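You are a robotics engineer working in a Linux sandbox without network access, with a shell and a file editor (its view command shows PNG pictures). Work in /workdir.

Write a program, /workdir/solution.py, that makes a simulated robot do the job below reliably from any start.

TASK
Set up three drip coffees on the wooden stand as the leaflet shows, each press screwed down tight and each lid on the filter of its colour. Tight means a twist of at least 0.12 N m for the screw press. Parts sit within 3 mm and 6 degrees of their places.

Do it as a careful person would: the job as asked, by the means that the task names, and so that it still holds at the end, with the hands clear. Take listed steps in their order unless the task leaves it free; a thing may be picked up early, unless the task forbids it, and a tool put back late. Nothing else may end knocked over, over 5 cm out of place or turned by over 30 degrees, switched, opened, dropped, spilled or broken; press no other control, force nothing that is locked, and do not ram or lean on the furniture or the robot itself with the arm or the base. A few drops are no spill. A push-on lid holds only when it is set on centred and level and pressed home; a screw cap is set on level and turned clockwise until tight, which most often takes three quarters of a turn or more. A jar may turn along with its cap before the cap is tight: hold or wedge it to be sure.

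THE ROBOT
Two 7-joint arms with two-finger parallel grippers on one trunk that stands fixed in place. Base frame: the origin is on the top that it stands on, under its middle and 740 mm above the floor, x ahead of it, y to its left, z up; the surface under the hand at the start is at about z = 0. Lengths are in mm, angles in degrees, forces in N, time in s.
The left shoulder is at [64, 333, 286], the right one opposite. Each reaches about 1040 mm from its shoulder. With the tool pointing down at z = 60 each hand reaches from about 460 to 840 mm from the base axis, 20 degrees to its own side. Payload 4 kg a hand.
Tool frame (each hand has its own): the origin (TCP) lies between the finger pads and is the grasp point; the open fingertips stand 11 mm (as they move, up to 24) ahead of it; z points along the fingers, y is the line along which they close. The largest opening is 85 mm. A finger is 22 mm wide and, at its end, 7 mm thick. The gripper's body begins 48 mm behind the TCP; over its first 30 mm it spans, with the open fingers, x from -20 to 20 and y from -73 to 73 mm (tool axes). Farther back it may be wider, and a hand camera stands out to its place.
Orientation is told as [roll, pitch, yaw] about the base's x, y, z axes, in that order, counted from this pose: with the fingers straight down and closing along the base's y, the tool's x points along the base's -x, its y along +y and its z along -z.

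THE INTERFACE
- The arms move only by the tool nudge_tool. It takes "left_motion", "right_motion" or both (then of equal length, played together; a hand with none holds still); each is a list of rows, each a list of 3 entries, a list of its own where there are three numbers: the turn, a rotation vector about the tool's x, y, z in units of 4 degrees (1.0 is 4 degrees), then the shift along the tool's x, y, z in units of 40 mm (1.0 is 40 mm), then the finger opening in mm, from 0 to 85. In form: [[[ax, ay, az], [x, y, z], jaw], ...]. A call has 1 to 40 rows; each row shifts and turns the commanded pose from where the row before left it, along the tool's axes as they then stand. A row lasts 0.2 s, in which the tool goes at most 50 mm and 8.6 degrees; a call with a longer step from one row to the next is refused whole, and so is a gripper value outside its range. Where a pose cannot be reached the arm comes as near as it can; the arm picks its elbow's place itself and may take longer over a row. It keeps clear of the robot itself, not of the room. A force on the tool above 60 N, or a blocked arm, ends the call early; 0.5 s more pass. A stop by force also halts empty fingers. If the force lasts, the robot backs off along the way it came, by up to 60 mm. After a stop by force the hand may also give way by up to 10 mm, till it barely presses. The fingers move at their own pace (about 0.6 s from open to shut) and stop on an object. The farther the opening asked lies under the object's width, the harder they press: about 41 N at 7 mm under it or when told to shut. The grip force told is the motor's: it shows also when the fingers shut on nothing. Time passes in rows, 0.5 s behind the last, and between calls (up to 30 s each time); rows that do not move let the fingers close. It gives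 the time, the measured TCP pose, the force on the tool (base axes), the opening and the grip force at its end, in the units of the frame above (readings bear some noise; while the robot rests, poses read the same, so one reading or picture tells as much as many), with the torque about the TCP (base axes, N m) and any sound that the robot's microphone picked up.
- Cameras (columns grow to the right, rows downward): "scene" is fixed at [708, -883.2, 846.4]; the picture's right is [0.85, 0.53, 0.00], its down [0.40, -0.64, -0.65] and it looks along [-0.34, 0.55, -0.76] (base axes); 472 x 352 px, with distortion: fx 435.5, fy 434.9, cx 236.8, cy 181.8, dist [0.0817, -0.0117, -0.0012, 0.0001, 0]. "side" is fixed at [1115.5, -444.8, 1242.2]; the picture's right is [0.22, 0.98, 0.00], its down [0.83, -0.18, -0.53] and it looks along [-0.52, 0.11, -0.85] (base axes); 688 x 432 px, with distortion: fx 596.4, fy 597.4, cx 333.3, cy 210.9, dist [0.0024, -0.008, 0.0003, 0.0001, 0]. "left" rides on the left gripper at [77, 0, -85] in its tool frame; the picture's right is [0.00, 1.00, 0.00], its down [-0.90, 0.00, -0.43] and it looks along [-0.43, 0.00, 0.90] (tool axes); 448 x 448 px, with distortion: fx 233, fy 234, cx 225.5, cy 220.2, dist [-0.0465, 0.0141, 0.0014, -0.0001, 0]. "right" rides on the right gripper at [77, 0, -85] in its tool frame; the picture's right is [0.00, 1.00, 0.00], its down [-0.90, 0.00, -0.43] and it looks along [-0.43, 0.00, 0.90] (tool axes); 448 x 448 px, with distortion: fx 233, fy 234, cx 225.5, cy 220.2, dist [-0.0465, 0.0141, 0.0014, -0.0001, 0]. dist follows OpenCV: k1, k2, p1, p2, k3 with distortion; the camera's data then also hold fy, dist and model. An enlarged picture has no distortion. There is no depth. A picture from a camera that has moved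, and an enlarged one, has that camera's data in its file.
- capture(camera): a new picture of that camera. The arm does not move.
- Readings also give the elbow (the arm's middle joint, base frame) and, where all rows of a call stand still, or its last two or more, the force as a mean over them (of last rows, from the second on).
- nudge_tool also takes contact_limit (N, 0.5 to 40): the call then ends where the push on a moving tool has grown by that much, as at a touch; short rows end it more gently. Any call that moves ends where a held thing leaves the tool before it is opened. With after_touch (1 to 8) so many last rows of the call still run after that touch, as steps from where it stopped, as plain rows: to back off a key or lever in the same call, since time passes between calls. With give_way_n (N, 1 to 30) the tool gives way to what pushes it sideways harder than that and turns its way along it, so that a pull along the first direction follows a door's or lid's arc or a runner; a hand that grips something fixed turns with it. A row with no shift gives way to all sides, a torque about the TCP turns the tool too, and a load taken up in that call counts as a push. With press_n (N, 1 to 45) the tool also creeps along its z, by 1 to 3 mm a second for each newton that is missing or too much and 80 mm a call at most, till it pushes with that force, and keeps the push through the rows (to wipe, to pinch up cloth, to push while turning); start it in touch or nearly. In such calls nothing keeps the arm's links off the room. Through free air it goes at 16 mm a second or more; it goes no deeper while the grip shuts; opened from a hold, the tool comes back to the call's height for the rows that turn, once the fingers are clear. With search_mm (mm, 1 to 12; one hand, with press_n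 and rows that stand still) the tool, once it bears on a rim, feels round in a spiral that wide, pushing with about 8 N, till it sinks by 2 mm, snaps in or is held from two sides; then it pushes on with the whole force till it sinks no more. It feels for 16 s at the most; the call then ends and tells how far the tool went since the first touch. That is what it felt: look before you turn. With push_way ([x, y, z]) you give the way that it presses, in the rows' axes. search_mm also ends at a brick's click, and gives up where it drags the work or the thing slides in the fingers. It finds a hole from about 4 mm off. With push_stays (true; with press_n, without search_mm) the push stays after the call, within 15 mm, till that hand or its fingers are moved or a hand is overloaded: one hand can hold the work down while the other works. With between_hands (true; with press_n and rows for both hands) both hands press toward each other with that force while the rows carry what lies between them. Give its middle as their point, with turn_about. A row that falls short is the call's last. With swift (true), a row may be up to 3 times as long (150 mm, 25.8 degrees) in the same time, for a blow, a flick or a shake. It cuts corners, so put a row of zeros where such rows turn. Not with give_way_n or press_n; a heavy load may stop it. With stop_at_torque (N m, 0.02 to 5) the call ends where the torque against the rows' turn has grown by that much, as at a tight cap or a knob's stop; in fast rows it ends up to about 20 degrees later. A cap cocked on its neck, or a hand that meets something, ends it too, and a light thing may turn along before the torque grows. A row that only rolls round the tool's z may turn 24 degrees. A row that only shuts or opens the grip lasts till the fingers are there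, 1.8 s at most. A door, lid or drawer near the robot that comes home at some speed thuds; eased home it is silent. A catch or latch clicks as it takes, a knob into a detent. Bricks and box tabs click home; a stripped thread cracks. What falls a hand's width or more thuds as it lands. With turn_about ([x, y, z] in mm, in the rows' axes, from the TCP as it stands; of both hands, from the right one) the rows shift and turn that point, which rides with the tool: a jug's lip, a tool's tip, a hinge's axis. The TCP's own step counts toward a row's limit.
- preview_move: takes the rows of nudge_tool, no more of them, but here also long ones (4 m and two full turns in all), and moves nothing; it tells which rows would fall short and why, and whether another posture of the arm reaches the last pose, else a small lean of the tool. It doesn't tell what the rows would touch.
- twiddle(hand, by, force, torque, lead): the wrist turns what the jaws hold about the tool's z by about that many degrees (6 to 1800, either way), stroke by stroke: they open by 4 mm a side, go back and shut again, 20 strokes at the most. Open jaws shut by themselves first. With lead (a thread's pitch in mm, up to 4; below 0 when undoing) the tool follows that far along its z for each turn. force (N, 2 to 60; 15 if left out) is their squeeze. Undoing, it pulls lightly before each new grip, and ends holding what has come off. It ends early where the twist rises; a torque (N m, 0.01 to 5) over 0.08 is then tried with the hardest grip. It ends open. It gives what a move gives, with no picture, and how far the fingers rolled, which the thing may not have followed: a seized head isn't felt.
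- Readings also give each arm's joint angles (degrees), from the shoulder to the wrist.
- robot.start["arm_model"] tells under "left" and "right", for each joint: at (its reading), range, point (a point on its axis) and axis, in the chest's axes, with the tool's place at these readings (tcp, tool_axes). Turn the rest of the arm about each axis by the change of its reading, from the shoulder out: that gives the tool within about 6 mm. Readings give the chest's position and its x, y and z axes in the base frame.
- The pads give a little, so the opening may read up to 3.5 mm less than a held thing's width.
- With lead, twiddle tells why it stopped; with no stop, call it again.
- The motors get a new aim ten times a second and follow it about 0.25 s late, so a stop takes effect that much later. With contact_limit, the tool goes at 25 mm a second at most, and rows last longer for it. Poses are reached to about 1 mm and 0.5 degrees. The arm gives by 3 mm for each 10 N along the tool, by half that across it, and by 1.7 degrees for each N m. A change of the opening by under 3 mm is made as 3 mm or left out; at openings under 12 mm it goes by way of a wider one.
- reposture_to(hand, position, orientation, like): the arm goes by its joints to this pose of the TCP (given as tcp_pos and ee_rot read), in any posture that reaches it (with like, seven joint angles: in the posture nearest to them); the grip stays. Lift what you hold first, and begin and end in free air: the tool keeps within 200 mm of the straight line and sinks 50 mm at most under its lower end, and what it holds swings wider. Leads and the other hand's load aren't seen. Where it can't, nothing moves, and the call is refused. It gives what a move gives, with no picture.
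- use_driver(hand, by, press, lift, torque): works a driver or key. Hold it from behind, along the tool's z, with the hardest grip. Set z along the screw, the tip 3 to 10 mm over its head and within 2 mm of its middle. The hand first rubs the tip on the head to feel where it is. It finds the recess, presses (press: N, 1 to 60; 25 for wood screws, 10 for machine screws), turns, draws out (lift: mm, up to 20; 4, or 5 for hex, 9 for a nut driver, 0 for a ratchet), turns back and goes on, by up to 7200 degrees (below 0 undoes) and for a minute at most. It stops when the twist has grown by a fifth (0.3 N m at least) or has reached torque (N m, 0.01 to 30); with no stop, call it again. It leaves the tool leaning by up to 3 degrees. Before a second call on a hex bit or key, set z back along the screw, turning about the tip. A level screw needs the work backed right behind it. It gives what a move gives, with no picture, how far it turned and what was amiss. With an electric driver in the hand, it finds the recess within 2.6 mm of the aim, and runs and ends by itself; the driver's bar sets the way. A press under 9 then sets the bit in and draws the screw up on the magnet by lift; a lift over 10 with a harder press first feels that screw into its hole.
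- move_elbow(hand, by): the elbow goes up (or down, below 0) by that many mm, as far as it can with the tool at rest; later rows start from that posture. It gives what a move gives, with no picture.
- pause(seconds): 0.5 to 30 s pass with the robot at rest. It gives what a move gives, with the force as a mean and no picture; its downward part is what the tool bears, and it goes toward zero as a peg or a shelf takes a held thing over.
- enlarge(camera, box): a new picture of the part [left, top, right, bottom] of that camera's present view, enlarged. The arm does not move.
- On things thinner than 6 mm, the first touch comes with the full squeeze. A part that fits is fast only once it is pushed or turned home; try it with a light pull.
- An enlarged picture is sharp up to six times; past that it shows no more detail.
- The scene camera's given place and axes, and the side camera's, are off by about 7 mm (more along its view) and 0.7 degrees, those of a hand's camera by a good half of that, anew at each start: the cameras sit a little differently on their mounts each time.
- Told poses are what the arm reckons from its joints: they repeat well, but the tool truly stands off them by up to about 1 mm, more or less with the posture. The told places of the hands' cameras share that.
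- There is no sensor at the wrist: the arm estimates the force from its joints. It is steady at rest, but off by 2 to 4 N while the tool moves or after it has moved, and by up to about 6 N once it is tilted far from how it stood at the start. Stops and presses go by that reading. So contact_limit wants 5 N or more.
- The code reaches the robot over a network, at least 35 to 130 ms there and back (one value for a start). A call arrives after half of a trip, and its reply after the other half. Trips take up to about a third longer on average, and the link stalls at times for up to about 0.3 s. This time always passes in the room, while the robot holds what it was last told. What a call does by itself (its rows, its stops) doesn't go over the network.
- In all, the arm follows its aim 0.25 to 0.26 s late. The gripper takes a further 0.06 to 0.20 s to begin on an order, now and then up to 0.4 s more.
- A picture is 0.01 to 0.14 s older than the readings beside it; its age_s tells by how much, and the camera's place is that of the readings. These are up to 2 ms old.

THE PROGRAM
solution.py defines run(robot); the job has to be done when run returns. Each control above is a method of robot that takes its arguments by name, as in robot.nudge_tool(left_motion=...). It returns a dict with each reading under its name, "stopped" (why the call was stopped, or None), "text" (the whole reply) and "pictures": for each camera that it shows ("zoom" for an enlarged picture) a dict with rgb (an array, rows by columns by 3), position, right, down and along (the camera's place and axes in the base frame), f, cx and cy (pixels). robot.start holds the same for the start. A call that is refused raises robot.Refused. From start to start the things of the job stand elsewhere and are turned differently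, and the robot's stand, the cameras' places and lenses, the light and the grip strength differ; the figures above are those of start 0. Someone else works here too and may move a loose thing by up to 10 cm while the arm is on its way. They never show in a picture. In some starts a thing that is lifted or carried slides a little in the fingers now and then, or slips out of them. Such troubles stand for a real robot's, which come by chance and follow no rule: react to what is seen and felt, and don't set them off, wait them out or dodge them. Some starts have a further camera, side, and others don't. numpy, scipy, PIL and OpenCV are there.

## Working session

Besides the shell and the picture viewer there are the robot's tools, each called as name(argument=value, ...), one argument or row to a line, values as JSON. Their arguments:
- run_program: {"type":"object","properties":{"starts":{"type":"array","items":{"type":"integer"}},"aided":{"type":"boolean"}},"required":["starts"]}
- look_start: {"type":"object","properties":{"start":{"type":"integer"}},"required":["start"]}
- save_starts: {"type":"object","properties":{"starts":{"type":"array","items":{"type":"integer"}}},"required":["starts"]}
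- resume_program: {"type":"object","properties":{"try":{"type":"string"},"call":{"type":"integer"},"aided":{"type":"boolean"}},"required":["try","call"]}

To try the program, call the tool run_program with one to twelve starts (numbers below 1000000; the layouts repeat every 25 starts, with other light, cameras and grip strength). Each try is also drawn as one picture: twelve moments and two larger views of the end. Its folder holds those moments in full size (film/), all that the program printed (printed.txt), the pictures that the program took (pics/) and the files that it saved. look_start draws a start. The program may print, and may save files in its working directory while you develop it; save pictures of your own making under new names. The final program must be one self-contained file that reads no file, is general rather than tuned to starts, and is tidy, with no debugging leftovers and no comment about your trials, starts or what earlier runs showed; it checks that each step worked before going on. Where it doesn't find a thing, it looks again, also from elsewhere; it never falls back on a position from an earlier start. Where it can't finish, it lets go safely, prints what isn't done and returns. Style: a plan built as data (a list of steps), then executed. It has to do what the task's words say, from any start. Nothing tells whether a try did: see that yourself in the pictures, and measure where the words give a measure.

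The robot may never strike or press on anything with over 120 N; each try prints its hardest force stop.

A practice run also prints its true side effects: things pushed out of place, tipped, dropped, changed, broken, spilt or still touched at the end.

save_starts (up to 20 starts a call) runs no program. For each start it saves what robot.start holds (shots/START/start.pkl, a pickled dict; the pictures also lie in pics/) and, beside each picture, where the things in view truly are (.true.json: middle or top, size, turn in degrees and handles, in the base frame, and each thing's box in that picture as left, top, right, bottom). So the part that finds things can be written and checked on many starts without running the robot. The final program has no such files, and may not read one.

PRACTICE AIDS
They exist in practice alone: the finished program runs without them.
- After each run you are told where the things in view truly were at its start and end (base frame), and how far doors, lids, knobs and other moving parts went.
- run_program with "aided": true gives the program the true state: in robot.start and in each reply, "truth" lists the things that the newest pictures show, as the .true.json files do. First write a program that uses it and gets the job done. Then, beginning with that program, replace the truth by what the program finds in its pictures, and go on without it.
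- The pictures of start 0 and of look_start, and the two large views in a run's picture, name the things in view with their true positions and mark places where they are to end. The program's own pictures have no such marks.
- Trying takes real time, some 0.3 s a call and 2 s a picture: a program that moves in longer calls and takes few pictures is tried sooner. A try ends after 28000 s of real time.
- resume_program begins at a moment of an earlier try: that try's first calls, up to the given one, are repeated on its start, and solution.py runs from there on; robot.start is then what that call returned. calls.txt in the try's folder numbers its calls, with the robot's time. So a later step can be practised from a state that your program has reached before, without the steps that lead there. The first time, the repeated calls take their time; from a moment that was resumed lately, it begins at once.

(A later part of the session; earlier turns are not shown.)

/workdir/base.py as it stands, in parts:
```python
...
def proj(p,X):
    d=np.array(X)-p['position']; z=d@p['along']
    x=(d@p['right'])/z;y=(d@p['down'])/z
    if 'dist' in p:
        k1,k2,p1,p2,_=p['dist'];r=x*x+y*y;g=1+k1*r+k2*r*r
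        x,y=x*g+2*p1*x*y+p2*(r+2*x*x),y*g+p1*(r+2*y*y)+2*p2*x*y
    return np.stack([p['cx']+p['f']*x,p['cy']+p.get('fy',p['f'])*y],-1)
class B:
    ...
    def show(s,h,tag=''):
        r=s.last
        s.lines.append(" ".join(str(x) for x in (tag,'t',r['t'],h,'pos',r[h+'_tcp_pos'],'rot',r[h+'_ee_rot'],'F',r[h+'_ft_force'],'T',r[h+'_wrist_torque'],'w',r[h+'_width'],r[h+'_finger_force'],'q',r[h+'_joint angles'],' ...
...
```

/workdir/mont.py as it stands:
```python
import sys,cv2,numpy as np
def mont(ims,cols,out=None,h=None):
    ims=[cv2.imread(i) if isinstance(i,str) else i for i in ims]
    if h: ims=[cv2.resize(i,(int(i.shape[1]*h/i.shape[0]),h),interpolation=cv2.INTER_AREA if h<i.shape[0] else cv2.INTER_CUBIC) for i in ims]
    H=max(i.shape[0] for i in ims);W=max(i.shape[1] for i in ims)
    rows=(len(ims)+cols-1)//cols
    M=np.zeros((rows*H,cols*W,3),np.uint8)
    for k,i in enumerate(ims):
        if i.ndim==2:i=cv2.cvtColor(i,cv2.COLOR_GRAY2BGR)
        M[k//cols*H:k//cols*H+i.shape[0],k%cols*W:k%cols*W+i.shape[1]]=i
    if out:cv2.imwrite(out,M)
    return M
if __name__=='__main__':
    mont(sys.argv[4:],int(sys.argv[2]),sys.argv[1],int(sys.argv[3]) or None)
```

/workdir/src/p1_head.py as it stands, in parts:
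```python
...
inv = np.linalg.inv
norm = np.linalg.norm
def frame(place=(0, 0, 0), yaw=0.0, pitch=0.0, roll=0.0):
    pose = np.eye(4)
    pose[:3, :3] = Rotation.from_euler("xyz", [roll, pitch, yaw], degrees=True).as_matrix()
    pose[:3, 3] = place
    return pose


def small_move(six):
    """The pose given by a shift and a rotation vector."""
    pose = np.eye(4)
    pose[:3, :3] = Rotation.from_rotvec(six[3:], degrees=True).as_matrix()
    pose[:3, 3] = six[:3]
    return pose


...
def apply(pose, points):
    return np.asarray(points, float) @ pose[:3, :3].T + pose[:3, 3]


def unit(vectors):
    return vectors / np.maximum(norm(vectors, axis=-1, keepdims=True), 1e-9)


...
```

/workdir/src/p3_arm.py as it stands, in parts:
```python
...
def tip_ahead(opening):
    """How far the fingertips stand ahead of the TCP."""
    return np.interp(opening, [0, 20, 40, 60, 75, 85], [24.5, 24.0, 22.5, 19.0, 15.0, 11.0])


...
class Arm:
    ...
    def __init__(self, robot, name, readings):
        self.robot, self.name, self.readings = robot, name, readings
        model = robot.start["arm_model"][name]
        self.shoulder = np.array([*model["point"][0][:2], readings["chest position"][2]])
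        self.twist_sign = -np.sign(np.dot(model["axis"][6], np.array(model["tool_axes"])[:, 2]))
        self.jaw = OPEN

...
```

```bash
cd /workdir; ls runs; for d in runs/*start5 ; do cut -c1-220 $d/lines.txt | grep -v capture; done; grep -h -E "short|stopped" runs/0{07,08,09,10}*/lines.txt | cut -c1-250
```

```text
002_start0
003_start2
004_start2
005_start2
006_start2
007_start4
007_start5
007_start8
007_start9
1 preview_move {} every row is in reach
2 nudge_t r 40  t 8.6 [419.7, -442.9, 359.6] [-0.2, 10.4, -148.7] F [0.4, 0.4, 1.8] T [-0.21, 0.09, -0.02] w 85.2 0.1 q [-51, 6, -29, 92, -6, 76, 54] 
3 nudge_t r 17  t 12.6 [370.7, -548.2, 360.3] [0.1, 14.9, 145.0] F [1.0, 0.2, 1.8] T [0.21, 0.37, 0.03] w 85.2 0.0 q [-55, -1, -19, 100, 0, 66, 1] 
  err True [-0.7 -0.2  0.3] [-35. 300. 360.  -0.  15.   0.] 0.23
5 preview_move {} every row is in reach
6 nudge_t l 24  t 18.0 [329.1, 60.7, 359.9] [0.0, 15.1, 135.0] F [1.0, -2.1, -0.1] T [0.21, 0.12, 0.01] w 85.2 0.0 q [32, -1, -13, 100, 0, 66, 1] 
  err True [ 0.3 -0.5 -0.1] [-45. 300. 360.   0.  15.   0.] 0.3
9 preview_move {} every row is in reach
10 nudge_t l 10  t 20.7 [305.1, -132.6, 339.8] [0.0, 9.7, 118.1] F [0.8, -1.1, -0.1] T [0.13, 0.06, 0.07] w 85.2 0.1 q [49, 24, -21, 73, 9, 75, -7] 
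  err True [-0.8 -0.2 -0.2] [-62. 471. 340.   0.  10.   0.] 0.44
12 preview_move {} every row is in reach
13 nudge_t l 11  t 23.6 [523.4, 83.5, 340.0] [0.1, 10.3, 151.9] F [1.6, -0.3, 0.2] T [0.01, 0.15, 0.09] w 85.2 0.0 q [22, 22, -9, 74, 4, 74, -3] 
  err True [ 1.  -0.6  0. ] [-28. 470. 340.  -0.  10.   0.] 0.44
15 preview_move {} every row is in reach
16 nudge_t l 10  t 26.3 [328.7, 61.8, 360.4] [-0.3, 14.8, 135.1] F [3.0, -1.2, 0.4] T [0.09, 0.45, -0.1] w 85.2 0.0 q [28, -1, -17, 100, 0, 67, 0] 
  err True [-0.1  0.6  0.4] [-45. 301. 360.   0.  15.  -0.] 0.3
18 preview_move {} every row is in reach
19 nudge_t r 17  t 30.3 [436.1, -113.0, 340.3] [0.0, 10.3, -149.9] F [0.7, -0.9, 1.1] T [0.12, 0.11, 0.0] w 85.2 0.2 q [-10, 16, -52, 90, 15, 71, -13] 
  err True [0.5 0.1 0.3] [ 30. 379. 340.   0.  10.   0.] 0.2
21 preview_move {} every row is in reach
22 nudge_t r 9  t 32.8 [693.9, -161.5, 339.3] [0.2, 17.9, -164.9] F [0.3, 1.1, 0.7] T [-0.14, 0.1, -0.13] w 85.2 0.0 q [-1, 40, -39, 52, 28, 77, -14] 
  err True [ 0.6 -1.2 -0.7] [ 15. 561. 339.   0.  18.   0.] 0.74
24 preview_move {} every row is in reach
25 nudge_t r 11  t 35.8 [672.2, -494.0, 340.2] [-0.1, 18.1, 164.6] F [0.7, -0.2, 0.2] T [0.15, 0.42, 0.09] w 85.2 0.1 q [-31, 36, -34, 58, 23, 73, -14] 
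  err True [-1.8  0.5  0.2] [-15. 538. 340.  -0.  18.  -0.] 0.67
27 preview_move {} every row is in reach
28 nudge_t r 13  t 39.0 [371.5, -549.8, 361.5] [0.3, 15.0, 145.5] F [-0.6, -0.1, 1.3] T [0.2, -0.02, 0.1] w 85.2 0.0 q [-66, -1, -30, 99, 0, 66, 2] 
  err True [ 0.1 -1.8  1.5] [-35. 301. 362.   1.  15.   0.] 0.23grep: runs/008*/lines.txt: No such file or directory
grep: runs/009*/lines.txt: No such file or directory
grep: runs/010*/lines.txt: No such file or directory
```

```bash
cd /workdir; python3 mont.py tmp/a.png 4 400 $(for s in 5 9; do ls runs/007_start$s/pics/*{left,right}.png | grep -v 000_ | sort | sed '5d;8d' ; ls runs/007_start$s/pics/000_{left,right}.png; done)
```

```text
(no output)
```

View /workdir/tmp/a.png

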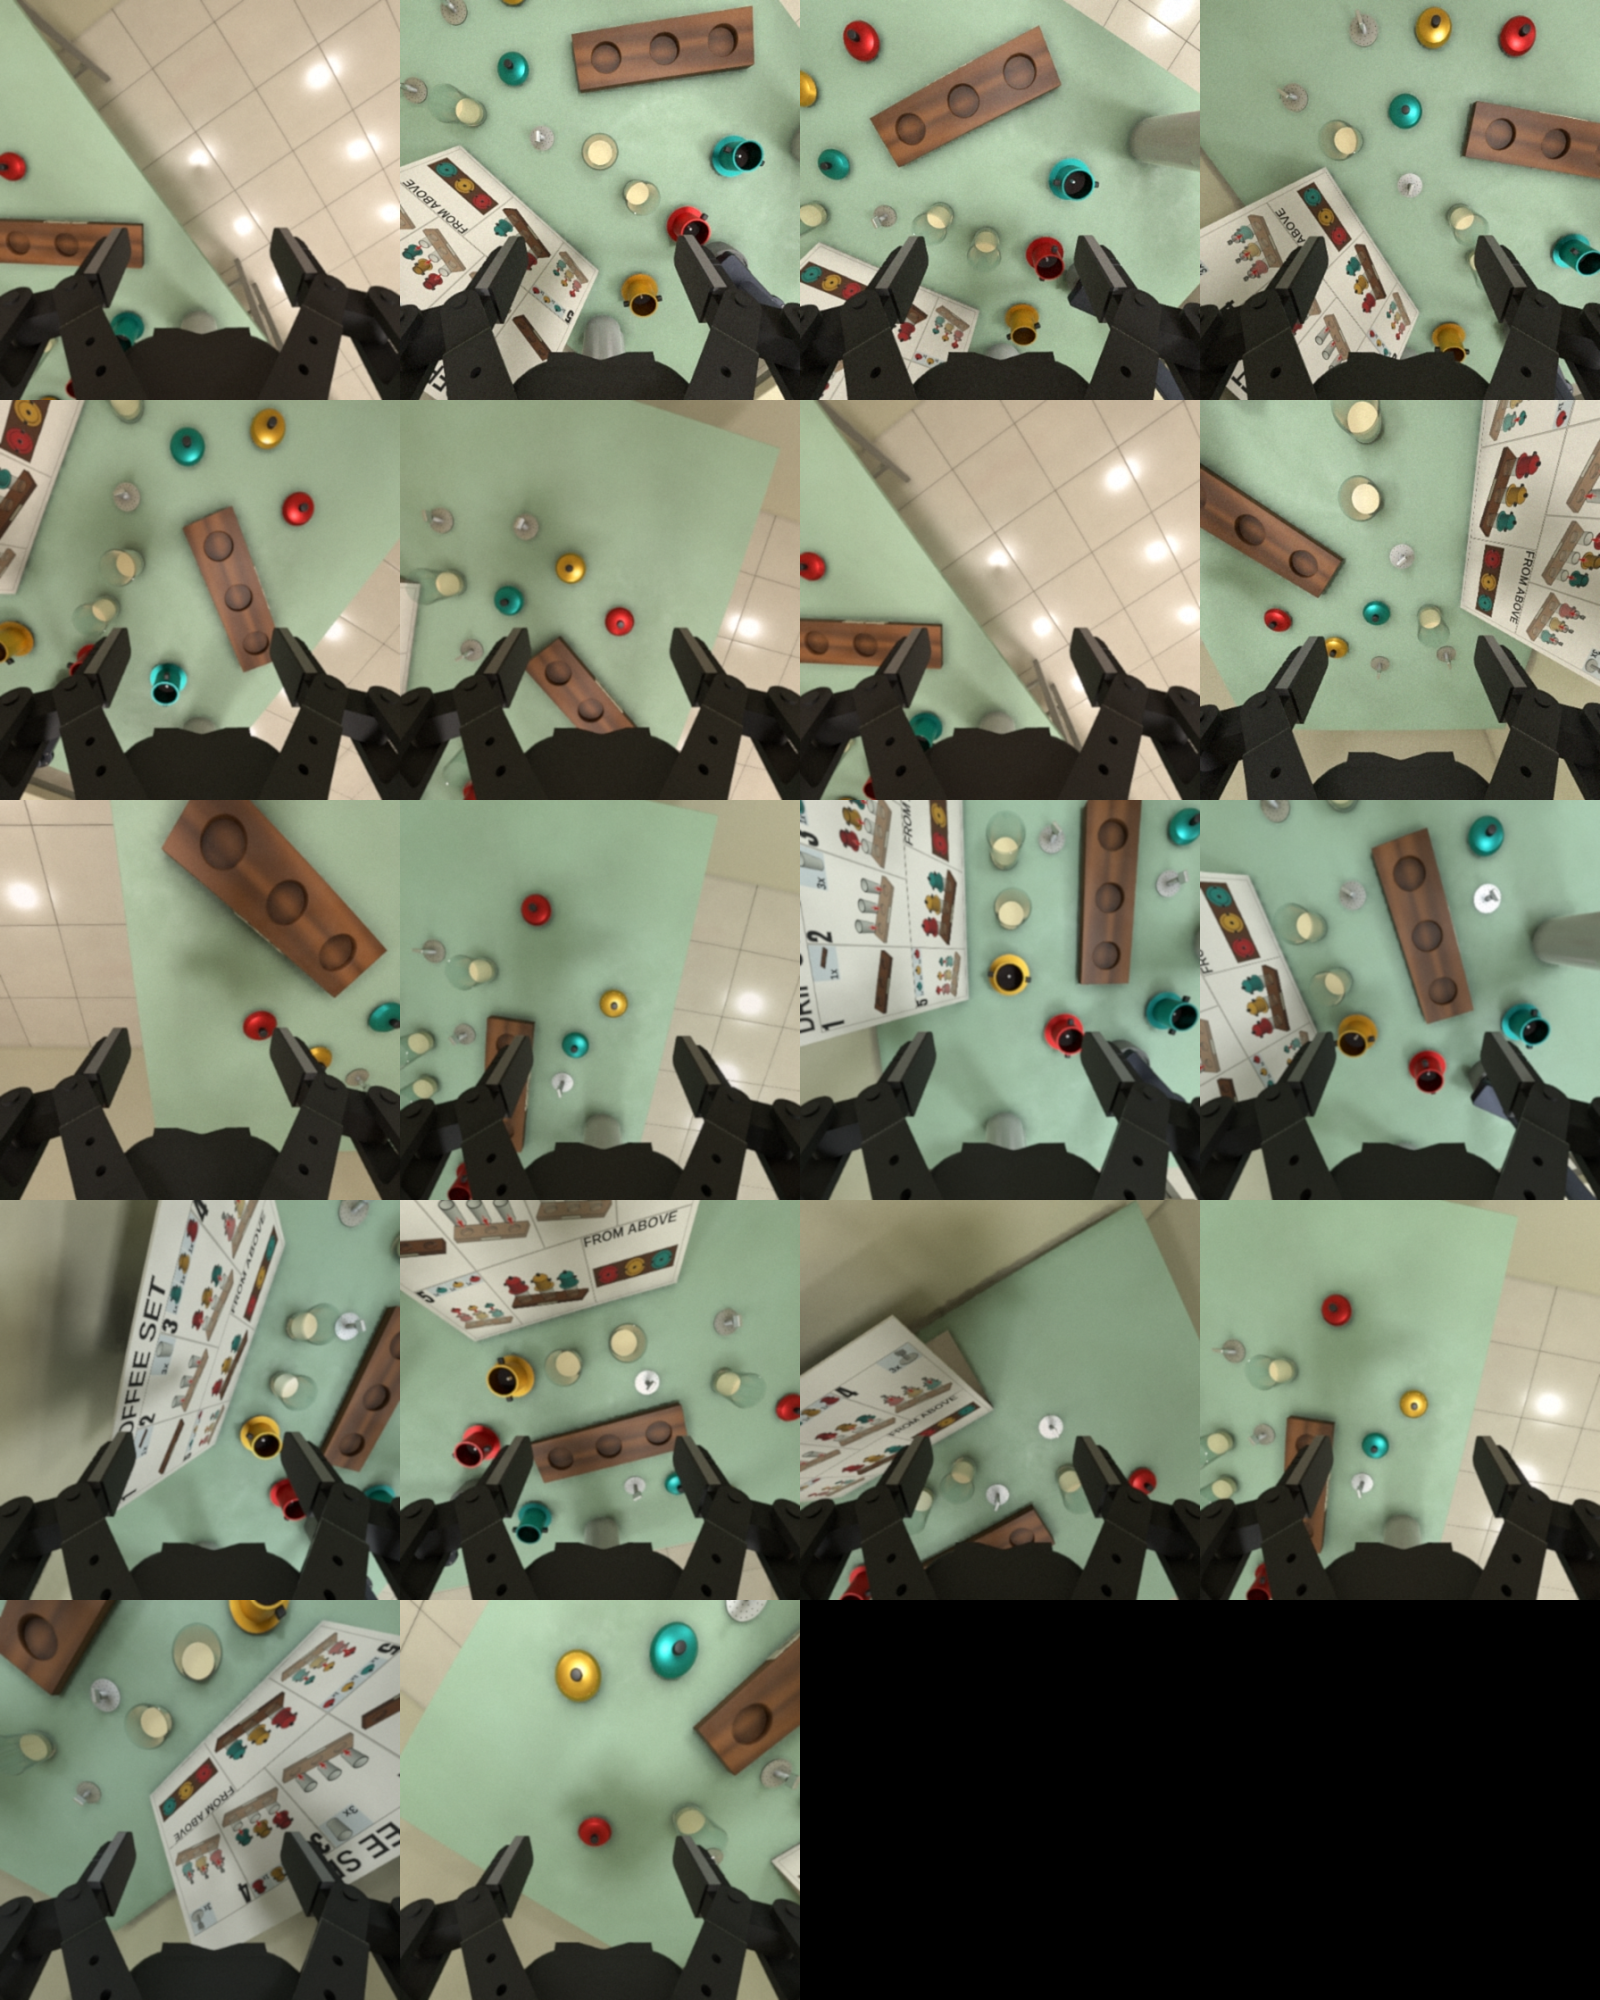

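save_starts(
  starts=[25,26,27,28,29,30,31,32,33,34,35,36,37,55,80,53,54,58,59,62],
)

```text
shots/25: start.pkl, pics/000_scene.true.json, pics/000_right.true.json, pics/000_left.true.json, pics/000_side.true.json
shots/26: start.pkl, pics/000_scene.true.json, pics/000_right.true.json, pics/000_left.true.json, pics/000_side.true.json
shots/27: start.pkl, pics/000_scene.true.json, pics/000_right.true.json, pics/000_left.true.json, pics/000_side.true.json
shots/28: start.pkl, pics/000_scene.true.json, pics/000_right.true.json, pics/000_left.true.json, pics/000_side.true.json
shots/29: start.pkl, pics/000_scene.true.json, pics/000_right.true.json, pics/000_left.true.json, pics/000_side.true.json
shots/30: start.pkl, pics/000_scene.true.json, pics/000_right.true.json, pics/000_left.true.json, pics/000_side.true.json
shots/31: start.pkl, pics/000_scene.true.json, pics/000_right.true.json, pics/000_left.true.json, pics/000_side.true.json
shots/32: start.pkl, pics/000_scene.true.json, pics/000_right.true.json, pics/000_left.true.json, pics/000_side.true.json
shots/33: start.pkl, pics/000_scene.true.json, pics/000_right.true.json, pics/000_left.true.json, pics/000_side.true.json
shots/34: start.pkl, pics/000_scene.true.json, pics/000_right.true.json, pics/000_left.true.json, pics/000_side.true.json
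shots/35: start.pkl, pics/000_scene.true.json, pics/000_right.true.json, pics/000_left.true.json, pics/000_side.true.json
shots/36: start.pkl, pics/000_scene.true.json, pics/000_right.true.json, pics/000_left.true.json, pics/000_side.true.json
shots/37: start.pkl, pics/000_scene.true.json, pics/000_right.true.json, pics/000_left.true.json, pics/000_side.true.json
shots/55: start.pkl, pics/000_scene.true.json, pics/000_right.true.json, pics/000_left.true.json, pics/000_side.true.json
shots/80: start.pkl, pics/000_scene.true.json, pics/000_right.true.json, pics/000_left.true.json, pics/000_side.true.json
shots/53: start.pkl, pics/000_scene.true.json, pics/000_right.true.json, pics/000_left.true.json, pics/000_side.true.json
shots/54: start.pkl, pics/000_scene.true.json, pics/000_right.true.json, pics/000_left.true.json, pics/000_side.true.json
shots/58: start.pkl, pics/000_scene.true.json, pics/000_right.true.json, pics/000_left.true.json, pics/000_side.true.json
shots/59: start.pkl, pics/000_scene.true.json, pics/000_right.true.json, pics/000_left.true.json, pics/000_side.true.json
shots/62: start.pkl, pics/000_scene.true.json, pics/000_right.true.json, pics/000_left.true.json, pics/000_side.true.json
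```

```bash
cd /workdir; cat > data.py <<'E'
import pickle,glob,json,cv2,numpy as np,os
def truth(s):
    T={}
    for f in glob.glob(f'/workdir/shots/{s%25}/pics/*.true.json'):
        for t in json.load(open(f))['things']: T[(t['name'],tuple(t['centre']))]=t
    return list(T.values())
def loadlog(d):
    L=pickle.load(open(d+'/log.pkl','rb'))
    for _,_,r in L:
        for p in r.get('pictures',{}).values():
            if isinstance(p['rgb'],bytes):p['rgb']=cv2.imdecode(np.frombuffer(p['rgb'],np.uint8),-1)
    return L
def starts():
    for s in sorted(int(x) for x in os.listdir('/workdir/shots')):
        yield s,pickle.load(open(f'/workdir/shots/{s}/start.pkl','rb'))
E
python3 - <<'E'
from data import *
from base import proj
import collections
S=collections.defaultdict(list);tab=[];lf=[]
for s,d in starts():
    T=truth(s)
    own={tuple(t['centre']) for f in glob.glob(f'shots/{s}/pics/*.true.json') for t in json.load(open(f))['things']}
    if not own<={tuple(t['centre']) for t in T}:print('layout differs',s)
    if 'side' not in d['pictures']:print('no side',s)
    for h in('left','right'):
        p=d['pictures'][h];im=p['rgb'].astype(np.float32)+2
        lr=np.log(im[...,0]/im[...,1]);lb=np.log(im[...,2]/im[...,1])
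        g=(lr<-.08)&(lr>-.45)&(lb<-.03)&(lb>-.45)&(im[...,1]>60)
        t0=np.median(lr[g]),np.median(lb[g]),np.median(im[...,1][g]);tab.append(t0+(g.mean(),))
        for t in T:
            k=t['name'].split();c=np.array(t['centre']);a=np.linspace(0,6.28,24)
            r,z={'glass':(17,23),'press':(19,3),'lid':(22,16),'filter':(38,8),'stand':(42,22),'leaflet':(0,0)}[k[-1]]
            if not r:continue
            u=proj(p,np.c_[c[0]+r*np.cos(a),c[1]+r*np.sin(a),z+0*a]).round().astype(int)
            if u.min()<0 or u[:,0].max()>447 or u[:,1].max()>255:continue
            i=u[:,1],u[:,0]
            S[k[0]+k[-1]].append([np.median(lr[i])-t0[0],np.median(lb[i])-t0[1],np.log(np.median(im.max(2)[i])/t0[2])])
np.set_printoptions(precision=2,suppress=True)
print('table',np.percentile(tab,[0,50,100],axis=0).T.tolist())
for k,v in sorted(S.items()):print(k,len(v),*np.percentile(v,[0,5,50,95,100],axis=0).T)
E
```

```text
layout differs 25
layout differs 27
layout differs 29
layout differs 32
layout differs 35
layout differs 36
layout differs 37
layout differs 62
table [[-0.2473096400499344, -0.14050206542015076, -0.08961214870214462], [-0.2544248700141907, -0.1902964785695076, -0.06669136881828308], [123.0, 173.0, 231.0], [0.29310825892857145, 0.46103714923469385, 0.6197185905612245]]
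coffeestand 31 [0.42 0.44 0.49 0.52 0.54] [-0.25 -0.24 -0.17 -0.08 -0.03] [-0.66 -0.6  -0.45 -0.25 -0.22]
goldfilter 14 [0.37 0.39 0.46 0.51 0.54] [-1.13 -1.12 -1.   -0.69 -0.48] [-0.53 -0.38 -0.15 -0.05 -0.01]
goldlid 29 [0.33 0.35 0.41 0.44 0.46] [-1.09 -1.07 -0.96 -0.82 -0.8 ] [-0.2  -0.18 -0.09  0.05  0.1 ]
milkglass 81 [0.13 0.13 0.16 0.21 0.22] [-0.14 -0.11 -0.08 -0.01  0.1 ] [-0.14 -0.07  0.12  0.33  0.38]
redfilter 1 [1.62 1.62 1.62 1.62 1.62] [0.09 0.09 0.09 0.09 0.09] [-0.21 -0.21 -0.21 -0.21 -0.21]
redlid 13 [0.66 0.76 1.58 1.65 1.65] [-0.07 -0.06 -0.01  0.02  0.03] [-0.32 -0.31 -0.19 -0.15 -0.12]
screwpress 71 [0.12 0.14 0.15 0.17 0.18] [-0.02  0.01  0.06  0.15  0.2 ] [-0.37 -0.28 -0.12  0.2   0.45]
tealfilter 6 [-1.33 -1.33 -1.21 -0.82 -0.75] [0.02 0.02 0.04 0.06 0.06] [-0.85 -0.81 -0.58 -0.5  -0.5 ]
teallid 17 [-1.32 -1.28 -1.18 -1.14 -1.12] [-0.05 -0.05 -0.01  0.08  0.1 ] [-0.55 -0.55 -0.5  -0.3  -0.2 ]
```

```bash
cd /workdir; sed -i 's/{s%25}/{s}/' data.py; python3 - <<'E'
from data import *
for a,b in((0,25),(2,27),(4,29),(12,37),(12,62)):
    A=sorted(truth(a),key=lambda t:t['name']);B=sorted(truth(b),key=lambda t:t['name'])
    print(a,b,[(x['name'][:3],int(y['centre'][0]-x['centre'][0]),int(y['centre'][1]-x['centre'][1]),int(y['yaw']-x['yaw'])) for x,y in zip(A,B) if x['name'][0] in 'clrt'])
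E
cat > src/p2_see.py <<'E'
# ------------------------------------------------------------------ the parts

def ring(radius, height, centre=(0.0, 0.0), count=60):
    """Points and tangents along a level circle."""
    a = np.linspace(0, 2 * np.pi, count, endpoint=False)
    return np.c_[centre[0] + radius * np.cos(a), centre[1] + radius * np.sin(a), np.full(count, height),
                 -np.sin(a), np.cos(a), np.zeros(count)]


def outline(corners, count=20):
    """Points and tangents along the sides of a polygon, short of its corners."""
    corners = np.array(corners, float)
    return np.vstack([np.c_[a + np.linspace(0.12, 0.88, count)[:, None] * (b - a), np.tile(unit(b - a), (count, 1))]
                      for a, b in zip(corners, np.roll(corners, -1, axis=0))])


def rectangle(x, y, z):
    return [(-x, -y, z), (x, -y, z), (x, y, z), (-x, y, z)]


@dataclass(frozen=True)
class Kind:
    """A kind of part, measured from the middle of its foot."""
    radius: float
    height: float
    rings: tuple        # (radius, height) of its sharp round edges, the plainest first
    core: tuple         # (radius, height) of the body that hides edges behind it

    @property
    def edges(self):
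        return np.vstack([ring(*edge) for edge in self.rings])


KINDS = {
    "glass": Kind(33.0, 85.0, ((24.7, 23.4), (32.9, 84.6), (29.9, 84.6)), (0.0, 0.0)),
    "filter": Kind(44.5, 60.0, ((44.5, 8.2), (30.7, 60.0), (27.5, 60.0)), (31.5, 59.0)),
    "press": Kind(26.0, 46.0, ((26.0, 3.0),), (9.0, 46.0)),
    "lid": Kind(32.5, 34.0, ((32.3, 7.8), (26.9, 15.0), (7.9, 32.3)), (0.0, 0.0)),
}
COLOURS = ("red", "gold", "teal")

STAND_HALF, STAND_TOP = (175.0, 53.0), 22.0
HOLLOWS, HOLLOW_RADIUS, HOLLOW_FLOOR = (-115.0, 0.0, 115.0), 30.1, 11.0
STAND_EDGES = np.vstack([outline(rectangle(*STAND_HALF, STAND_TOP))]
                        + [ring(HOLLOW_RADIUS, STAND_TOP, (x, 0.0)) for x in HOLLOWS])

LEAFLET_HALF, LEAFLET_RUN, LEAFLET_TOP, LEAFLET_DEPTH = 210.0, 172.0, 265.0, 195.0


def on_leaflet(across, up):
    """Points of the leaflet's face, across in -1..1 and up in 0..1, from the middle of its lower edge."""
    across, up = np.broadcast_arrays(across, up)
    return np.stack([across * LEAFLET_HALF, up * LEAFLET_RUN, up * LEAFLET_TOP], axis=-1)


@dataclass(eq=False)
class Thing:
    kind: str
    colour: str
    pose: np.ndarray
    score: float = 0.0
    placed: bool = False

    def __str__(self):
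        return f"{self.colour} {self.kind}".strip()


# ------------------------------------------------------------------ pictures

def camera_pose(picture):
    pose = np.eye(4)
    pose[:3, :3] = Rotation.from_matrix(np.c_[picture["right"], picture["down"], picture["along"]]).as_matrix()
    pose[:3, 3] = picture["position"]
    return pose


def pinhole(lens, pose, points):
    """Pixels of points for a camera at this pose; far outside the picture for those it cannot show."""
    local = (points - pose[:3, 3]) @ pose[:3, :3]
    depth = np.maximum(local[..., 2], 1e-3)
    x, y = np.clip(local[..., 0] / depth, -2, 2), np.clip(local[..., 1] / depth, -2, 2)
    k1, k2, p1, p2, _ = lens.get("dist", (0, 0, 0, 0, 0))
    rr = x * x + y * y
    bulge = 1 + k1 * rr + k2 * rr * rr
    x, y = x * bulge + 2 * p1 * x * y + p2 * (rr + 2 * x * x), y * bulge + 2 * p2 * x * y + p1 * (rr + 2 * y * y)
    return np.stack([lens["cx"] + lens["f"] * x, lens["cy"] + lens.get("fy", lens["f"]) * y], axis=-1)


def sample(image, pixels):
    """Values of an image at pixels of any shape."""
    flat = pixels.reshape(-1, 2).astype(np.float32)
    padded = np.resize(flat, (len(flat) // 1024 + 1, 1024, 2))
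    values = cv2.remap(image, padded, None, cv2.INTER_LINEAR, borderMode=cv2.BORDER_REPLICATE)
    return values.reshape(-1, *image.shape[2:])[:len(flat)].reshape(pixels.shape[:-1] + image.shape[2:])


def colour_masks(rgb):
    """Which pixels look like which material; hues are taken relative to the green table."""
    shade = cv2.GaussianBlur(rgb.astype(np.float32), (0, 0), 0.6) + 2
    red, blue = np.log(shade[..., 0] / shade[..., 1]), np.log(shade[..., 2] / shade[..., 1])
    green = (red < -0.08) & (red > -0.45) & (blue < -0.03) & (blue > -0.45) & (shade[..., 1] > 60)
    table = [np.median(c[green]) for c in (red, blue, shade[..., 1])] if green.mean() > 0.05 else (-0.14, -0.19, 170)
    red, blue, light = red - table[0], blue - table[1], shade.max(axis=2) / table[2]
    pale = (red > 0.075) & (red < 0.3) & (blue > -0.25) & (light > 0.5)
    masks = {"table": (abs(red) < 0.075) & (abs(blue) < 0.15) & (light > 0.35),
             "red": (red > 0.7) & (blue > -0.3) & (light > 0.15),
             "gold": (red > 0.2) & (blue < -0.5) & (light > 0.25),
             "teal": (red < -0.35) & (light > 0.15),
             "wood": (red > 0.3) & (red < 0.8) & (blue > -0.45) & (blue < 0.1) & (light > 0.2),
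             "milk": pale & (blue < -0.01), "steel": pale & (blue >= -0.01), "pale": pale}
    return {name: mask.astype(np.float32) for name, mask in masks.items()}


class View:
    """A picture with its camera; tool and opening are those of the hand that carries it."""

    def __init__(self, picture, correction=np.eye(4), tool=None, opening=0.0):
        self.lens, self.rgb = picture, np.ascontiguousarray(picture["rgb"])
        self.told = camera_pose(picture)
        self.pose = self.told @ correction
        self.tool, self.opening = tool, opening
        lab = cv2.cvtColor(self.rgb, cv2.COLOR_RGB2LAB).astype(np.float32) * np.float32([1, 2, 2])
        self.lab = cv2.GaussianBlur(lab, (0, 0), 0.8)
        self.masks = colour_masks(self.rgb)

    def project(self, points):
        return pinhole(self.lens, self.pose, points)

    def scale(self, point):
        """Pixels to the mm at a point."""
        return self.lens["f"] / max((point - self.pose[:3, 3]) @ self.pose[:3, 2], 1.0)

    def shows(self, points):
        """Which points lie in the picture and not behind the gripper."""
        pixels = self.project(points)
        shown = np.all((pixels > 1) & (pixels < np.array(self.rgb.shape[1::-1]) - 2), axis=-1)
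        if self.tool is not None:
            eye, local = apply(inv(self.tool), self.pose[:3, 3]), apply(inv(self.tool), points)
            for face in (12.0, -12.0):
                share = np.minimum((eye[0] - face) / np.maximum(eye[0] - local[..., 0], 1e-3), 1.0)
                x, y, z = np.moveaxis(eye + (local - eye) * share[..., None], -1, 0)
                out, back = abs(y) - self.opening / 2, tip_ahead(self.opening) + 1.5 - z
                finger = (back > 0) & (out > -1.5) & (out < 16 + 1.2 * np.maximum(back - 25, 0))
                shown &= ~((x < 13) & (finger | (z < -38)))
        return shown

    def look_up(self, mask, points):
        return sample(self.masks[mask], self.project(points))

    def edge_field(self, blur):
        """The direction of the edges as doubled angles, of length near 1 where there is one."""
        image = cv2.GaussianBlur(self.lab, (0, 0), blur)
        return doubled_angles(image, 1.5 / (1 + blur))


def doubled_angles(image, floor):
    gx, gy = cv2.Sobel(image, -1, 1, 0) / 8, cv2.Sobel(image, -1, 0, 1) / 8
    power = (gx * gx + gy * gy).sum(axis=2)
    field = np.dstack([(gx * gx - gy * gy).sum(axis=2), (2 * gx * gy).sum(axis=2)])
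    return field / (power + floor * np.sqrt(power) + floor ** 2)[..., None]


def behind(view, points, pose, radius, height):
    """Which points an upright cylinder at this pose hides."""
    eye, local = apply(inv(pose), view.pose[:3, 3]), apply(inv(pose), points)
    levels = np.linspace(np.clip(local[:, 2] + 2, 0, None), height, 12)
    share = ((levels - local[:, 2]) / (eye[2] - local[:, 2]))[..., None]
    return (local[:, 2] < height) & (norm((local + share * (eye - local))[..., :2], axis=-1) < radius).any(axis=0)


# ------------------------------------------------------------------ fitting edges

def edge_pixels(view, edges, poses):
    """Pixels and normals of a model's edges at one or many poses."""
    turn, place = np.swapaxes(poses[..., :3, :3], -1, -2), poses[..., None, :3, 3]
    pixels = view.project(edges[:, :3] @ turn + place)
    tangents = unit(view.project((edges[:, :3] + 0.3 * edges[:, 3:]) @ turn + place) - pixels)
    return pixels, tangents[..., ::-1] * [1, -1]


def best_match(view, edges, poses, blur):
    """Of many poses, the one whose edges run along those of the picture."""
    field, scores = view.edge_field(max(0.7, blur * view.scale(poses[0][:3, 3]))), []
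    for some in np.array_split(poses, len(poses) // 2000 + 1):
        pixels, normals = edge_pixels(view, edges, some)
        found, nx, ny = sample(field, pixels), normals[..., 0], normals[..., 1]
        scores.append((found[..., 0] * (nx * nx - ny * ny) + found[..., 1] * 2 * nx * ny).mean(axis=1))
    return poses[np.concatenate(scores).argmax()]


def find_edges(view, edges, pose, window):
    """The model's points that have an edge of the picture near, with its pixels and normals."""
    pixels, normals = edge_pixels(view, edges, pose)
    reach = max(2.0, window * view.scale(pose[:3, 3]))
    steps = np.arange(-np.ceil(2 * reach) - 1, np.ceil(2 * reach) + 2) / 2
    profile = sample(view.lab, pixels[:, None] + normals[:, None] * steps[:, None])
    slope = norm(profile[:, 2:] - profile[:, :-2], axis=2)
    peak, each = slope.argmax(axis=1), np.arange(len(edges))
    good = (peak > 0) & (peak < slope.shape[1] - 1) & (slope[each, peak] > 1.5)
    peak = np.clip(peak, 1, slope.shape[1] - 2)
    before, top, after = (slope[each, peak + k] for k in (-1, 0, 1))
    offset = steps[peak + 1] + 0.25 * (before - after) / np.minimum(before - 2 * top + after, -1e-6)
    return edges[good, :3], (pixels + normals * offset[:, None])[good], normals[good]


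def misfit(view, camera, pose, found):
    """How far found edges lie off the model, in mm."""
    points, pixels, normals = found
    return ((pinhole(view.lens, camera, apply(pose, points)) - pixels) * normals).sum(axis=1) / view.scale(pose[:3, 3])


def fit_edges(view, edges, pose, slack, windows=(1.5, 0.9, 0.6)):
    """Fits a pose that may be off by about slack (shift, turn). Also gives the share of edges that agree."""
    move, grain = np.zeros(6), max(0.2, 0.5 / view.scale(pose[:3, 3]))
    for window in windows:
        found = find_edges(view, edges, pose @ small_move(move), window)
        move = least_squares(
            lambda six: np.r_[misfit(view, view.pose, pose @ small_move(six), found), 0.3 * six / slack],
            move, loss="soft_l1" if window > 1 else "cauchy", f_scale=grain, x_scale=slack, max_nfev=15).x
    pose = pose @ small_move(move)
    return pose, np.sum(abs(misfit(view, view.pose, pose, found)) < 1.5 * grain) / max(len(edges), 1)


def grid_of_poses(pose, x=(0,), y=(0,), z=(0,), yaw=(0,), pitch=(0,)):
    """The pose, shifted and turned along its own axes in all these ways."""
    values = np.array(list(itertools.product(x, y, z, yaw, pitch)), float)
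    moves = np.tile(np.eye(4), (len(values), 1, 1))
    moves[:, :3, :3] = Rotation.from_euler("ZY", values[:, 3:], degrees=True).as_matrix()
    moves[:, :3, 3] = values[:, :3]
    return pose @ moves


def span(reach, step):
    return np.arange(-round(reach / step), round(reach / step) + 1) * step


def visible_edges(view, edges, pose, hiders=()):
    """The edges that neither the gripper nor one of the cylinders (pose, radius, height) hides."""
    points = apply(pose, edges[:, :3])
    shown = view.shows(points)
    for hider in hiders:
        shown &= ~behind(view, points, *hider)
    return edges[shown]


# ------------------------------------------------------------------ finding things

WORK_AREA = (np.arange(-100.0, 950.0, 2.0), np.arange(-780.0, 420.0, 2.0))


def level_grid(xs, ys, height):
    x, y = np.meshgrid(xs, ys)
    return np.dstack([x, y, np.full(x.shape, height)])


def spot_things(view):
    """All upright parts on the table that a whole picture shows."""
    dx, dy = np.meshgrid(span(60, 2), span(60, 2))
    radii, doubled = np.hypot(dx, dy), 2 * np.arctan2(dy, dx)

    def mean_over(values, shown, kernel):
        cover = cv2.filter2D(shown, -1, abs(kernel) / abs(kernel).sum())
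        return cv2.filter2D(values * shown, -1, kernel / abs(kernel).sum()) / np.maximum(cover, 0.7)

    def layer(radius, height):
        points = level_grid(*WORK_AREA, height)
        pixels, shown = view.project(points), view.shows(points).astype(np.float32)
        field = doubled_angles(cv2.GaussianBlur(sample(view.lab, pixels), (0, 0), 0.7), 3.0)
        band = np.exp(-(radii - radius) ** 2 / 2)
        roundness = (mean_over(field[..., 0], shown, band * np.cos(doubled))
                     + mean_over(field[..., 1], shown, band * np.sin(doubled))) * 2 / np.pi
        return pixels, shown, np.maximum(roundness, 0)

    def filled(mask, pixels, shown, inner, outer):
        return mean_over(sample(view.masks[mask], pixels), shown, 1.0 * ((radii > inner) & (radii < outer)))

    names, maps = [], []
    for kind, shape in KINDS.items():
        radius = shape.rings[0][0]
        pixels, shown, roundness = layer(*shape.rings[0])
        if kind == "filter":
            roundness = np.sqrt(roundness * layer(29.0, shape.height)[2])
        for colour in {"glass": ("milk",), "press": ("steel",)}.get(kind, COLOURS):
            inside = filled(colour, pixels, shown, radius - 12, radius - 2)
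            around = filled(colour if colour in COLOURS else "pale", pixels, shown, radius + 3, radius + 12)
            names.append((kind, colour if colour in COLOURS else ""))
            maps.append(roundness * np.maximum(inside - 0.6 * around, 0))
    best, which = np.max(maps, axis=0), np.argmax(maps, axis=0)
    return [Thing(*names[which[row, column]], frame((WORK_AREA[0][column], WORK_AREA[1][row], 0)), best[row, column])
            for row, column in np.argwhere((best > 0.08) & (best == maximum_filter(best, 41)))]


E
cat > tmp/t1.py <<'E'
import sys;sys.path.insert(0,'.')
exec(''.join(open(f'src/{n}.py').read() for n in('p1_head','p2_see','p3_arm')))
from data import *
import time,collections
MOUNT=np.eye(4);a=np.radians(25.4);MOUNT[:3,:3]=np.c_[[0,1,0],[-np.cos(a),0,-np.sin(a)],[-np.sin(a),0,np.cos(a)]];MOUNT[:3,3]=[77,0,-85]
def views():
    for s,d in starts():
        for h in('left','right'):yield s,h,d['pictures'][h]
    for s in(4,5,8,9):
        for i,(n,kw,r) in enumerate(loadlog(f'runs/007_start{s}')):
            if n=='capture' and kw['camera']!='scene':yield s,i,r['pictures'][kw['camera']]
if __name__=='__main__':
  TP=collections.defaultdict(list);FP=[];t0=time.time();n=0
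  for s,h,p in views():
    v=View(p,tool=camera_pose(p)@inv(MOUNT),opening=85);F=spot_things(v);T=[t for t in truth(s) if t['name'].split()[-1] in KINDS];n+=1
    used=set()
    for t in T:
        k=t['name'].split();c=np.array(t['centre'][:2]+[0]);m=[f for f in F if f.kind==k[-1] and f.colour in('',k[0]) and norm(f.pose[:3,3]-c)<20]
        vis=v.shows(ring(*KINDS[k[-1]].rings[0])[:,:3]+c).mean();ang=np.degrees(np.arctan2(norm(v.pose[:2,3]-c[:2]),v.pose[2,3]))
        used|={id(f) for f in m}
        if vis>.95 and ang<48:
            TP[k[-1]].append(m[0].score if m else 0)
            if not m or m[0].score<.2:print('weak',s,h,t['name'],c,round(ang),m and round(m[0].score,2))
    FP+=[(round(float(f.score),2),s,h,str(f),f.pose[:2,3].tolist(),min((round(norm(f.pose[:2,3]-t['centre'][:2])),t['name']) for t in T)) for f in F if id(f) not in used]
  print((time.time()-t0)/n)
  for k,v in TP.items():print(k,len(v),np.percentile(v,[0,5,25,50,100]).round(2))
  print(len(FP));[print(f) for f in sorted(FP,key=lambda f:-f[0])[:14]]
E
python3 tmp/t1.py | tail -50
```

```text
0 25 [('cof', 0, 0, 0), ('lea', 0, 0, 0), ('red', 0, 0, 0), ('red', 0, 0, 0), ('tea', 0, 0, 0), ('tea', 0, 0, 0)]
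2 27 [('cof', 0, 0, 0), ('lea', 0, -1, 0), ('red', 0, 0, 0), ('red', 0, 0, 0), ('tea', 0, 0, 0), ('tea', 0, 0, 0)]
4 29 [('cof', 0, 0, 0), ('lea', 0, 0, 0), ('red', 0, 0, 0), ('red', 0, 0, 0), ('tea', 0, 0, 0), ('tea', 0, -1, 0)]
12 37 [('cof', 0, 0, 0), ('lea', 0, 1, 0), ('red', 0, 0, 0), ('red', 0, 0, 0), ('tea', 0, 0, 0), ('tea', 0, 0, 0)]
12 62 [('cof', 0, 0, 0), ('lea', 0, 1, 0), ('red', 0, 0, 0), ('red', 0, 0, 0), ('tea', 0, 0, 0), ('tea', 0, 0, 0)]
weak 0 right screw press [ 537. -440.    0.] 26 []
weak 5 left milk glass [376.  16.   0.] 8 []
weak 30 left milk glass [376.  16.   0.] 14 []
weak 30 left screw press [749. 197.   0.] 47 []
weak 32 left milk glass [398. -57.   0.] 11 []
weak 36 right screw press [ 680. -378.    0.] 45 0.19
weak 55 left milk glass [376.  16.   0.] 14 []
weak 80 left milk glass [376.  16.   0.] 21 []
weak 80 left screw press [749. 197.   0.] 47 []
weak 5 7 screw press [749. 197.   0.] 42 []
weak 5 17 screw press [749. 197.   0.] 42 []
weak 9 13 milk glass [415. -46.   0.] 24 []
0.9886455699509266
glass 144 [0.   0.37 0.57 0.64 0.74]
filter 55 [0.24 0.4  0.43 0.51 0.76]
lid 134 [0.41 0.63 0.73 0.78 0.92]
press 124 [0.   0.3  0.44 0.5  0.85]
1082
(0.7, 80, 'left', 'press', [376.0, 12.0], (4, 'milk glass'))
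(0.63, 55, 'left', 'press', [374.0, 8.0], (8, 'milk glass'))
(0.62, 30, 'left', 'press', [372.0, 2.0], (15, 'milk glass'))
(0.51, 9, 13, 'press', [408.0, -56.0], (12, 'milk glass'))
(0.49, 4, 22, 'gold lid', [408.0, -80.0], (13, 'gold drip filter'))
(0.44, 8, 10, 'red lid', [168.0, 182.0], (16, 'red drip filter'))
(0.42, 26, 'left', 'gold lid', [192.0, 192.0], (20, 'gold drip filter'))
(0.42, 9, 19, 'red lid', [162.0, 52.0], (14, 'red drip filter'))
(0.41, 0, 'left', 'red lid', [180.0, 8.0], (20, 'red drip filter'))
(0.4, 36, 'left', 'gold lid', [344.0, 198.0], (15, 'gold drip filter'))
(0.39, 9, 19, 'red lid', [108.0, 60.0], (43, 'red drip filter'))
(0.36, 5, 17, 'glass', [732.0, 194.0], (17, 'screw press'))
(0.35, 9, 'left', 'gold lid', [342.0, 44.0], (12, 'gold drip filter'))
(0.33, 3, 'right', 'teal lid', [370.0, -28.0], (11, 'teal drip filter'))
```

```bash
cd /workdir
cat > tmp/t2.py <<'E'
import sys;sys.path.insert(0,'.');sys.path.insert(0,'tmp')
from t1 import *
from mont import mont
import t1
ims=[];runs=[]
best={}
for s,d in starts():
    t=[t for t in truth(s) if t['name']=='leaflet'][0];P=frame(t['centre'][:2]+[0],t['yaw'])@frame((0,-96,0))
    for h,p in d['pictures'].items():
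        v=View(p,tool=camera_pose(p)@inv(MOUNT) if h in('left','right') else None,opening=85)
        G=apply(P,on_leaflet(*np.meshgrid(np.linspace(-1.1,1.1,330),np.linspace(1.1,-.1,270))))
        im=sample(v.rgb,v.project(G))*v.shows(G)[...,None]
        g=im[150:,200:];q=np.mean(g.max(2)>90)*v.scale(P[:3,3])*np.mean(v.shows(G))**2*abs(unit(v.pose[:3,3]-P[:3,3])@(P[:3,:3]@unit(np.array([0,-265,172.]))))
        if q>best.get(s%25,(0,))[0]:best[s%25]=(q,im[...,::-1].astype(np.uint8))
mont([best[k][1] for k in sorted(best)],5,'tmp/a.png')
E
python3 tmp/t2.py
```

```text
(no output)
```

View /workdir/tmp/a.png

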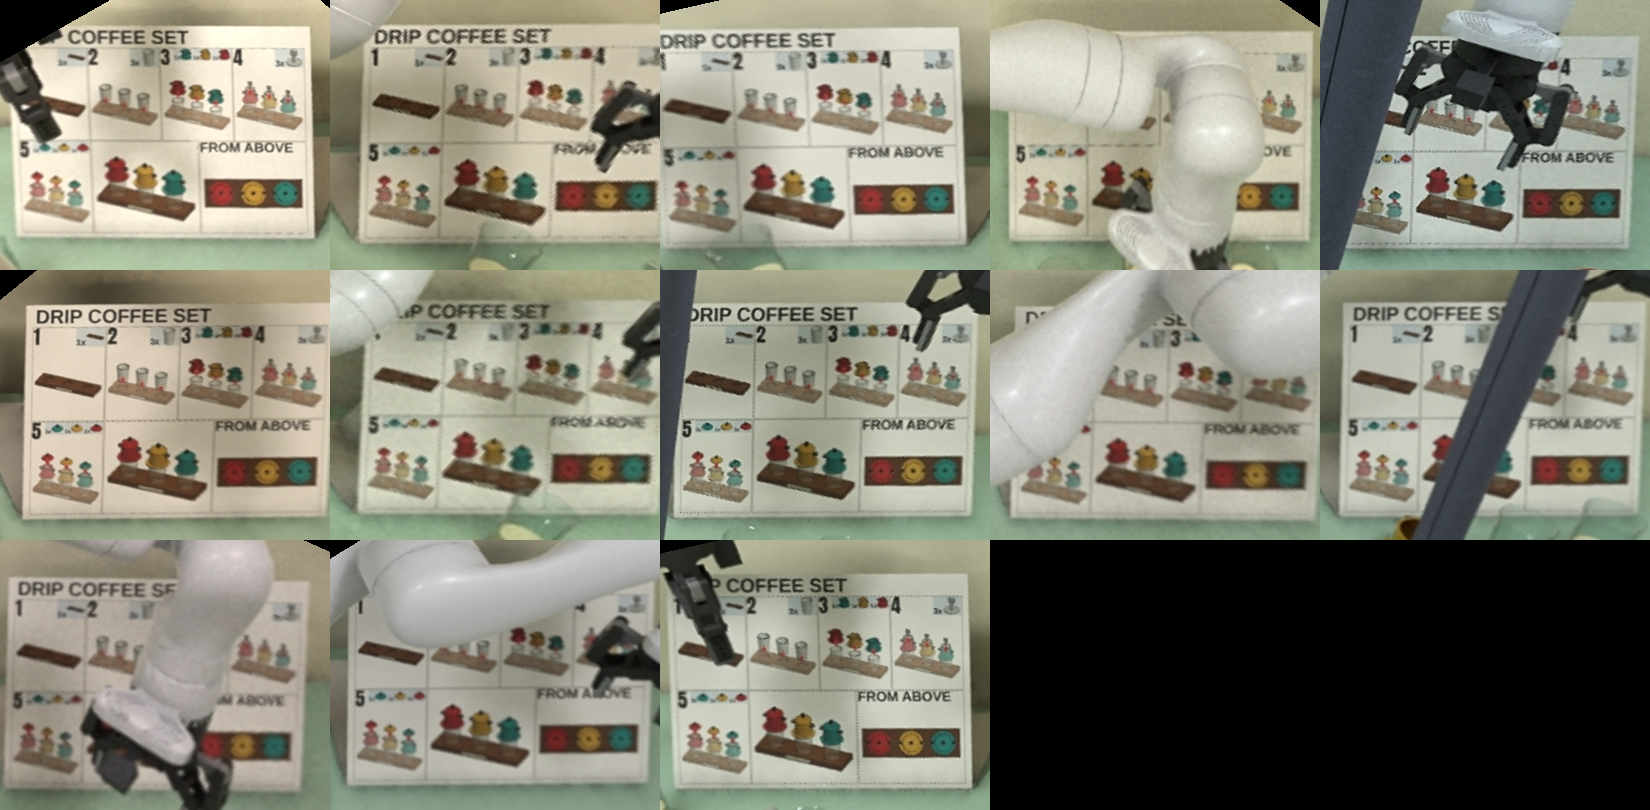

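```bash
cd /workdir; cat > tmp/t3.py <<'E'
import sys;sys.path.insert(0,'.');sys.path.insert(0,'tmp')
from t1 import *
S=[];H=[]
G=list(itertools.product(np.arange(-104,-84,2),np.arange(120,180,4),np.arange(246,276,3),(0,3,6)))
HS=np.arange(108,122,.25)
for s,h,p in views():
    if isinstance(h,str) and s>12:continue
    v=View(p,tool=camera_pose(p)@inv(MOUNT),opening=85);F=v.edge_field(1.0)
    def sc(E,P):
        E=E[v.shows(apply(P,E[:,:3]))]
        if not len(E):return 0
        u,n=edge_pixels(v,E,P);f=sample(F,u);return (f[:,0]*(n[:,0]**2-n[:,1]**2)+f[:,1]*2*n[:,0]*n[:,1]).sum()
    t=[t for t in truth(s) if t['name']=='leaflet'][0];P=frame(t['centre'][:2]+[0],t['yaw'])
    if v.shows(apply(P,[[0,-50,80.]]))[0]:S.append([sc(outline([(-210,y,z0),(210,y,z0),(210,y+r,z),(-210,y+r,z)]),P) for y,r,z,z0 in G])
S=np.sum(S,0);print([(G[i],round(S[i])) for i in np.argsort(-S)[:4]])
L=pickle.load(open('runs/004_start2/log.pkl','rb'))
for l in L:
    if l[0]=='stand':
        v=View(l[2]);P=best_match(v,STAND_EDGES,grid_of_poses(frame((360,-206,0),-45),span(8,1),span(8,1)),1)
        P,q=fit_edges(v,STAND_EDGES[np.r_[0:80,140:200]],P,np.array([5,5,5,1,1,1.]),(2,1.5,1));print(P[:3,3].round(1),q)
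        for x in(-115,115):
            Q,q=fit_edges(v,ring(30.1,22),P@frame((x,0,0)),np.array([5,5,.01,.01,.01,.01]),(3,2,1));print('  ',(inv(P)@Q)[:3,3].round(2),q)
E
python3 tmp/t3.py
```

```text
[((np.int64(-96), np.int64(132), np.int64(246), 3), 943), ((np.int64(-96), np.int64(132), np.int64(246), 0), 943), ((np.int64(-98), np.int64(136), np.int64(246), 6), 940), ((np.int64(-96), np.int64(136), np.int64(246), 3), 938)]
[ 359.5 -203.6    1.4] 0.8714285714285714
   [-114.93   -0.57    0.  ] 0.9666666666666667
   [114.43  -1.46  -0.  ] 0.6333333333333333
[ 362.1 -207.3    0.9] 0.8
   [-115.66   -0.39   -0.  ] 0.7833333333333333
   [115.01   0.8   -0.  ] 0.6
```

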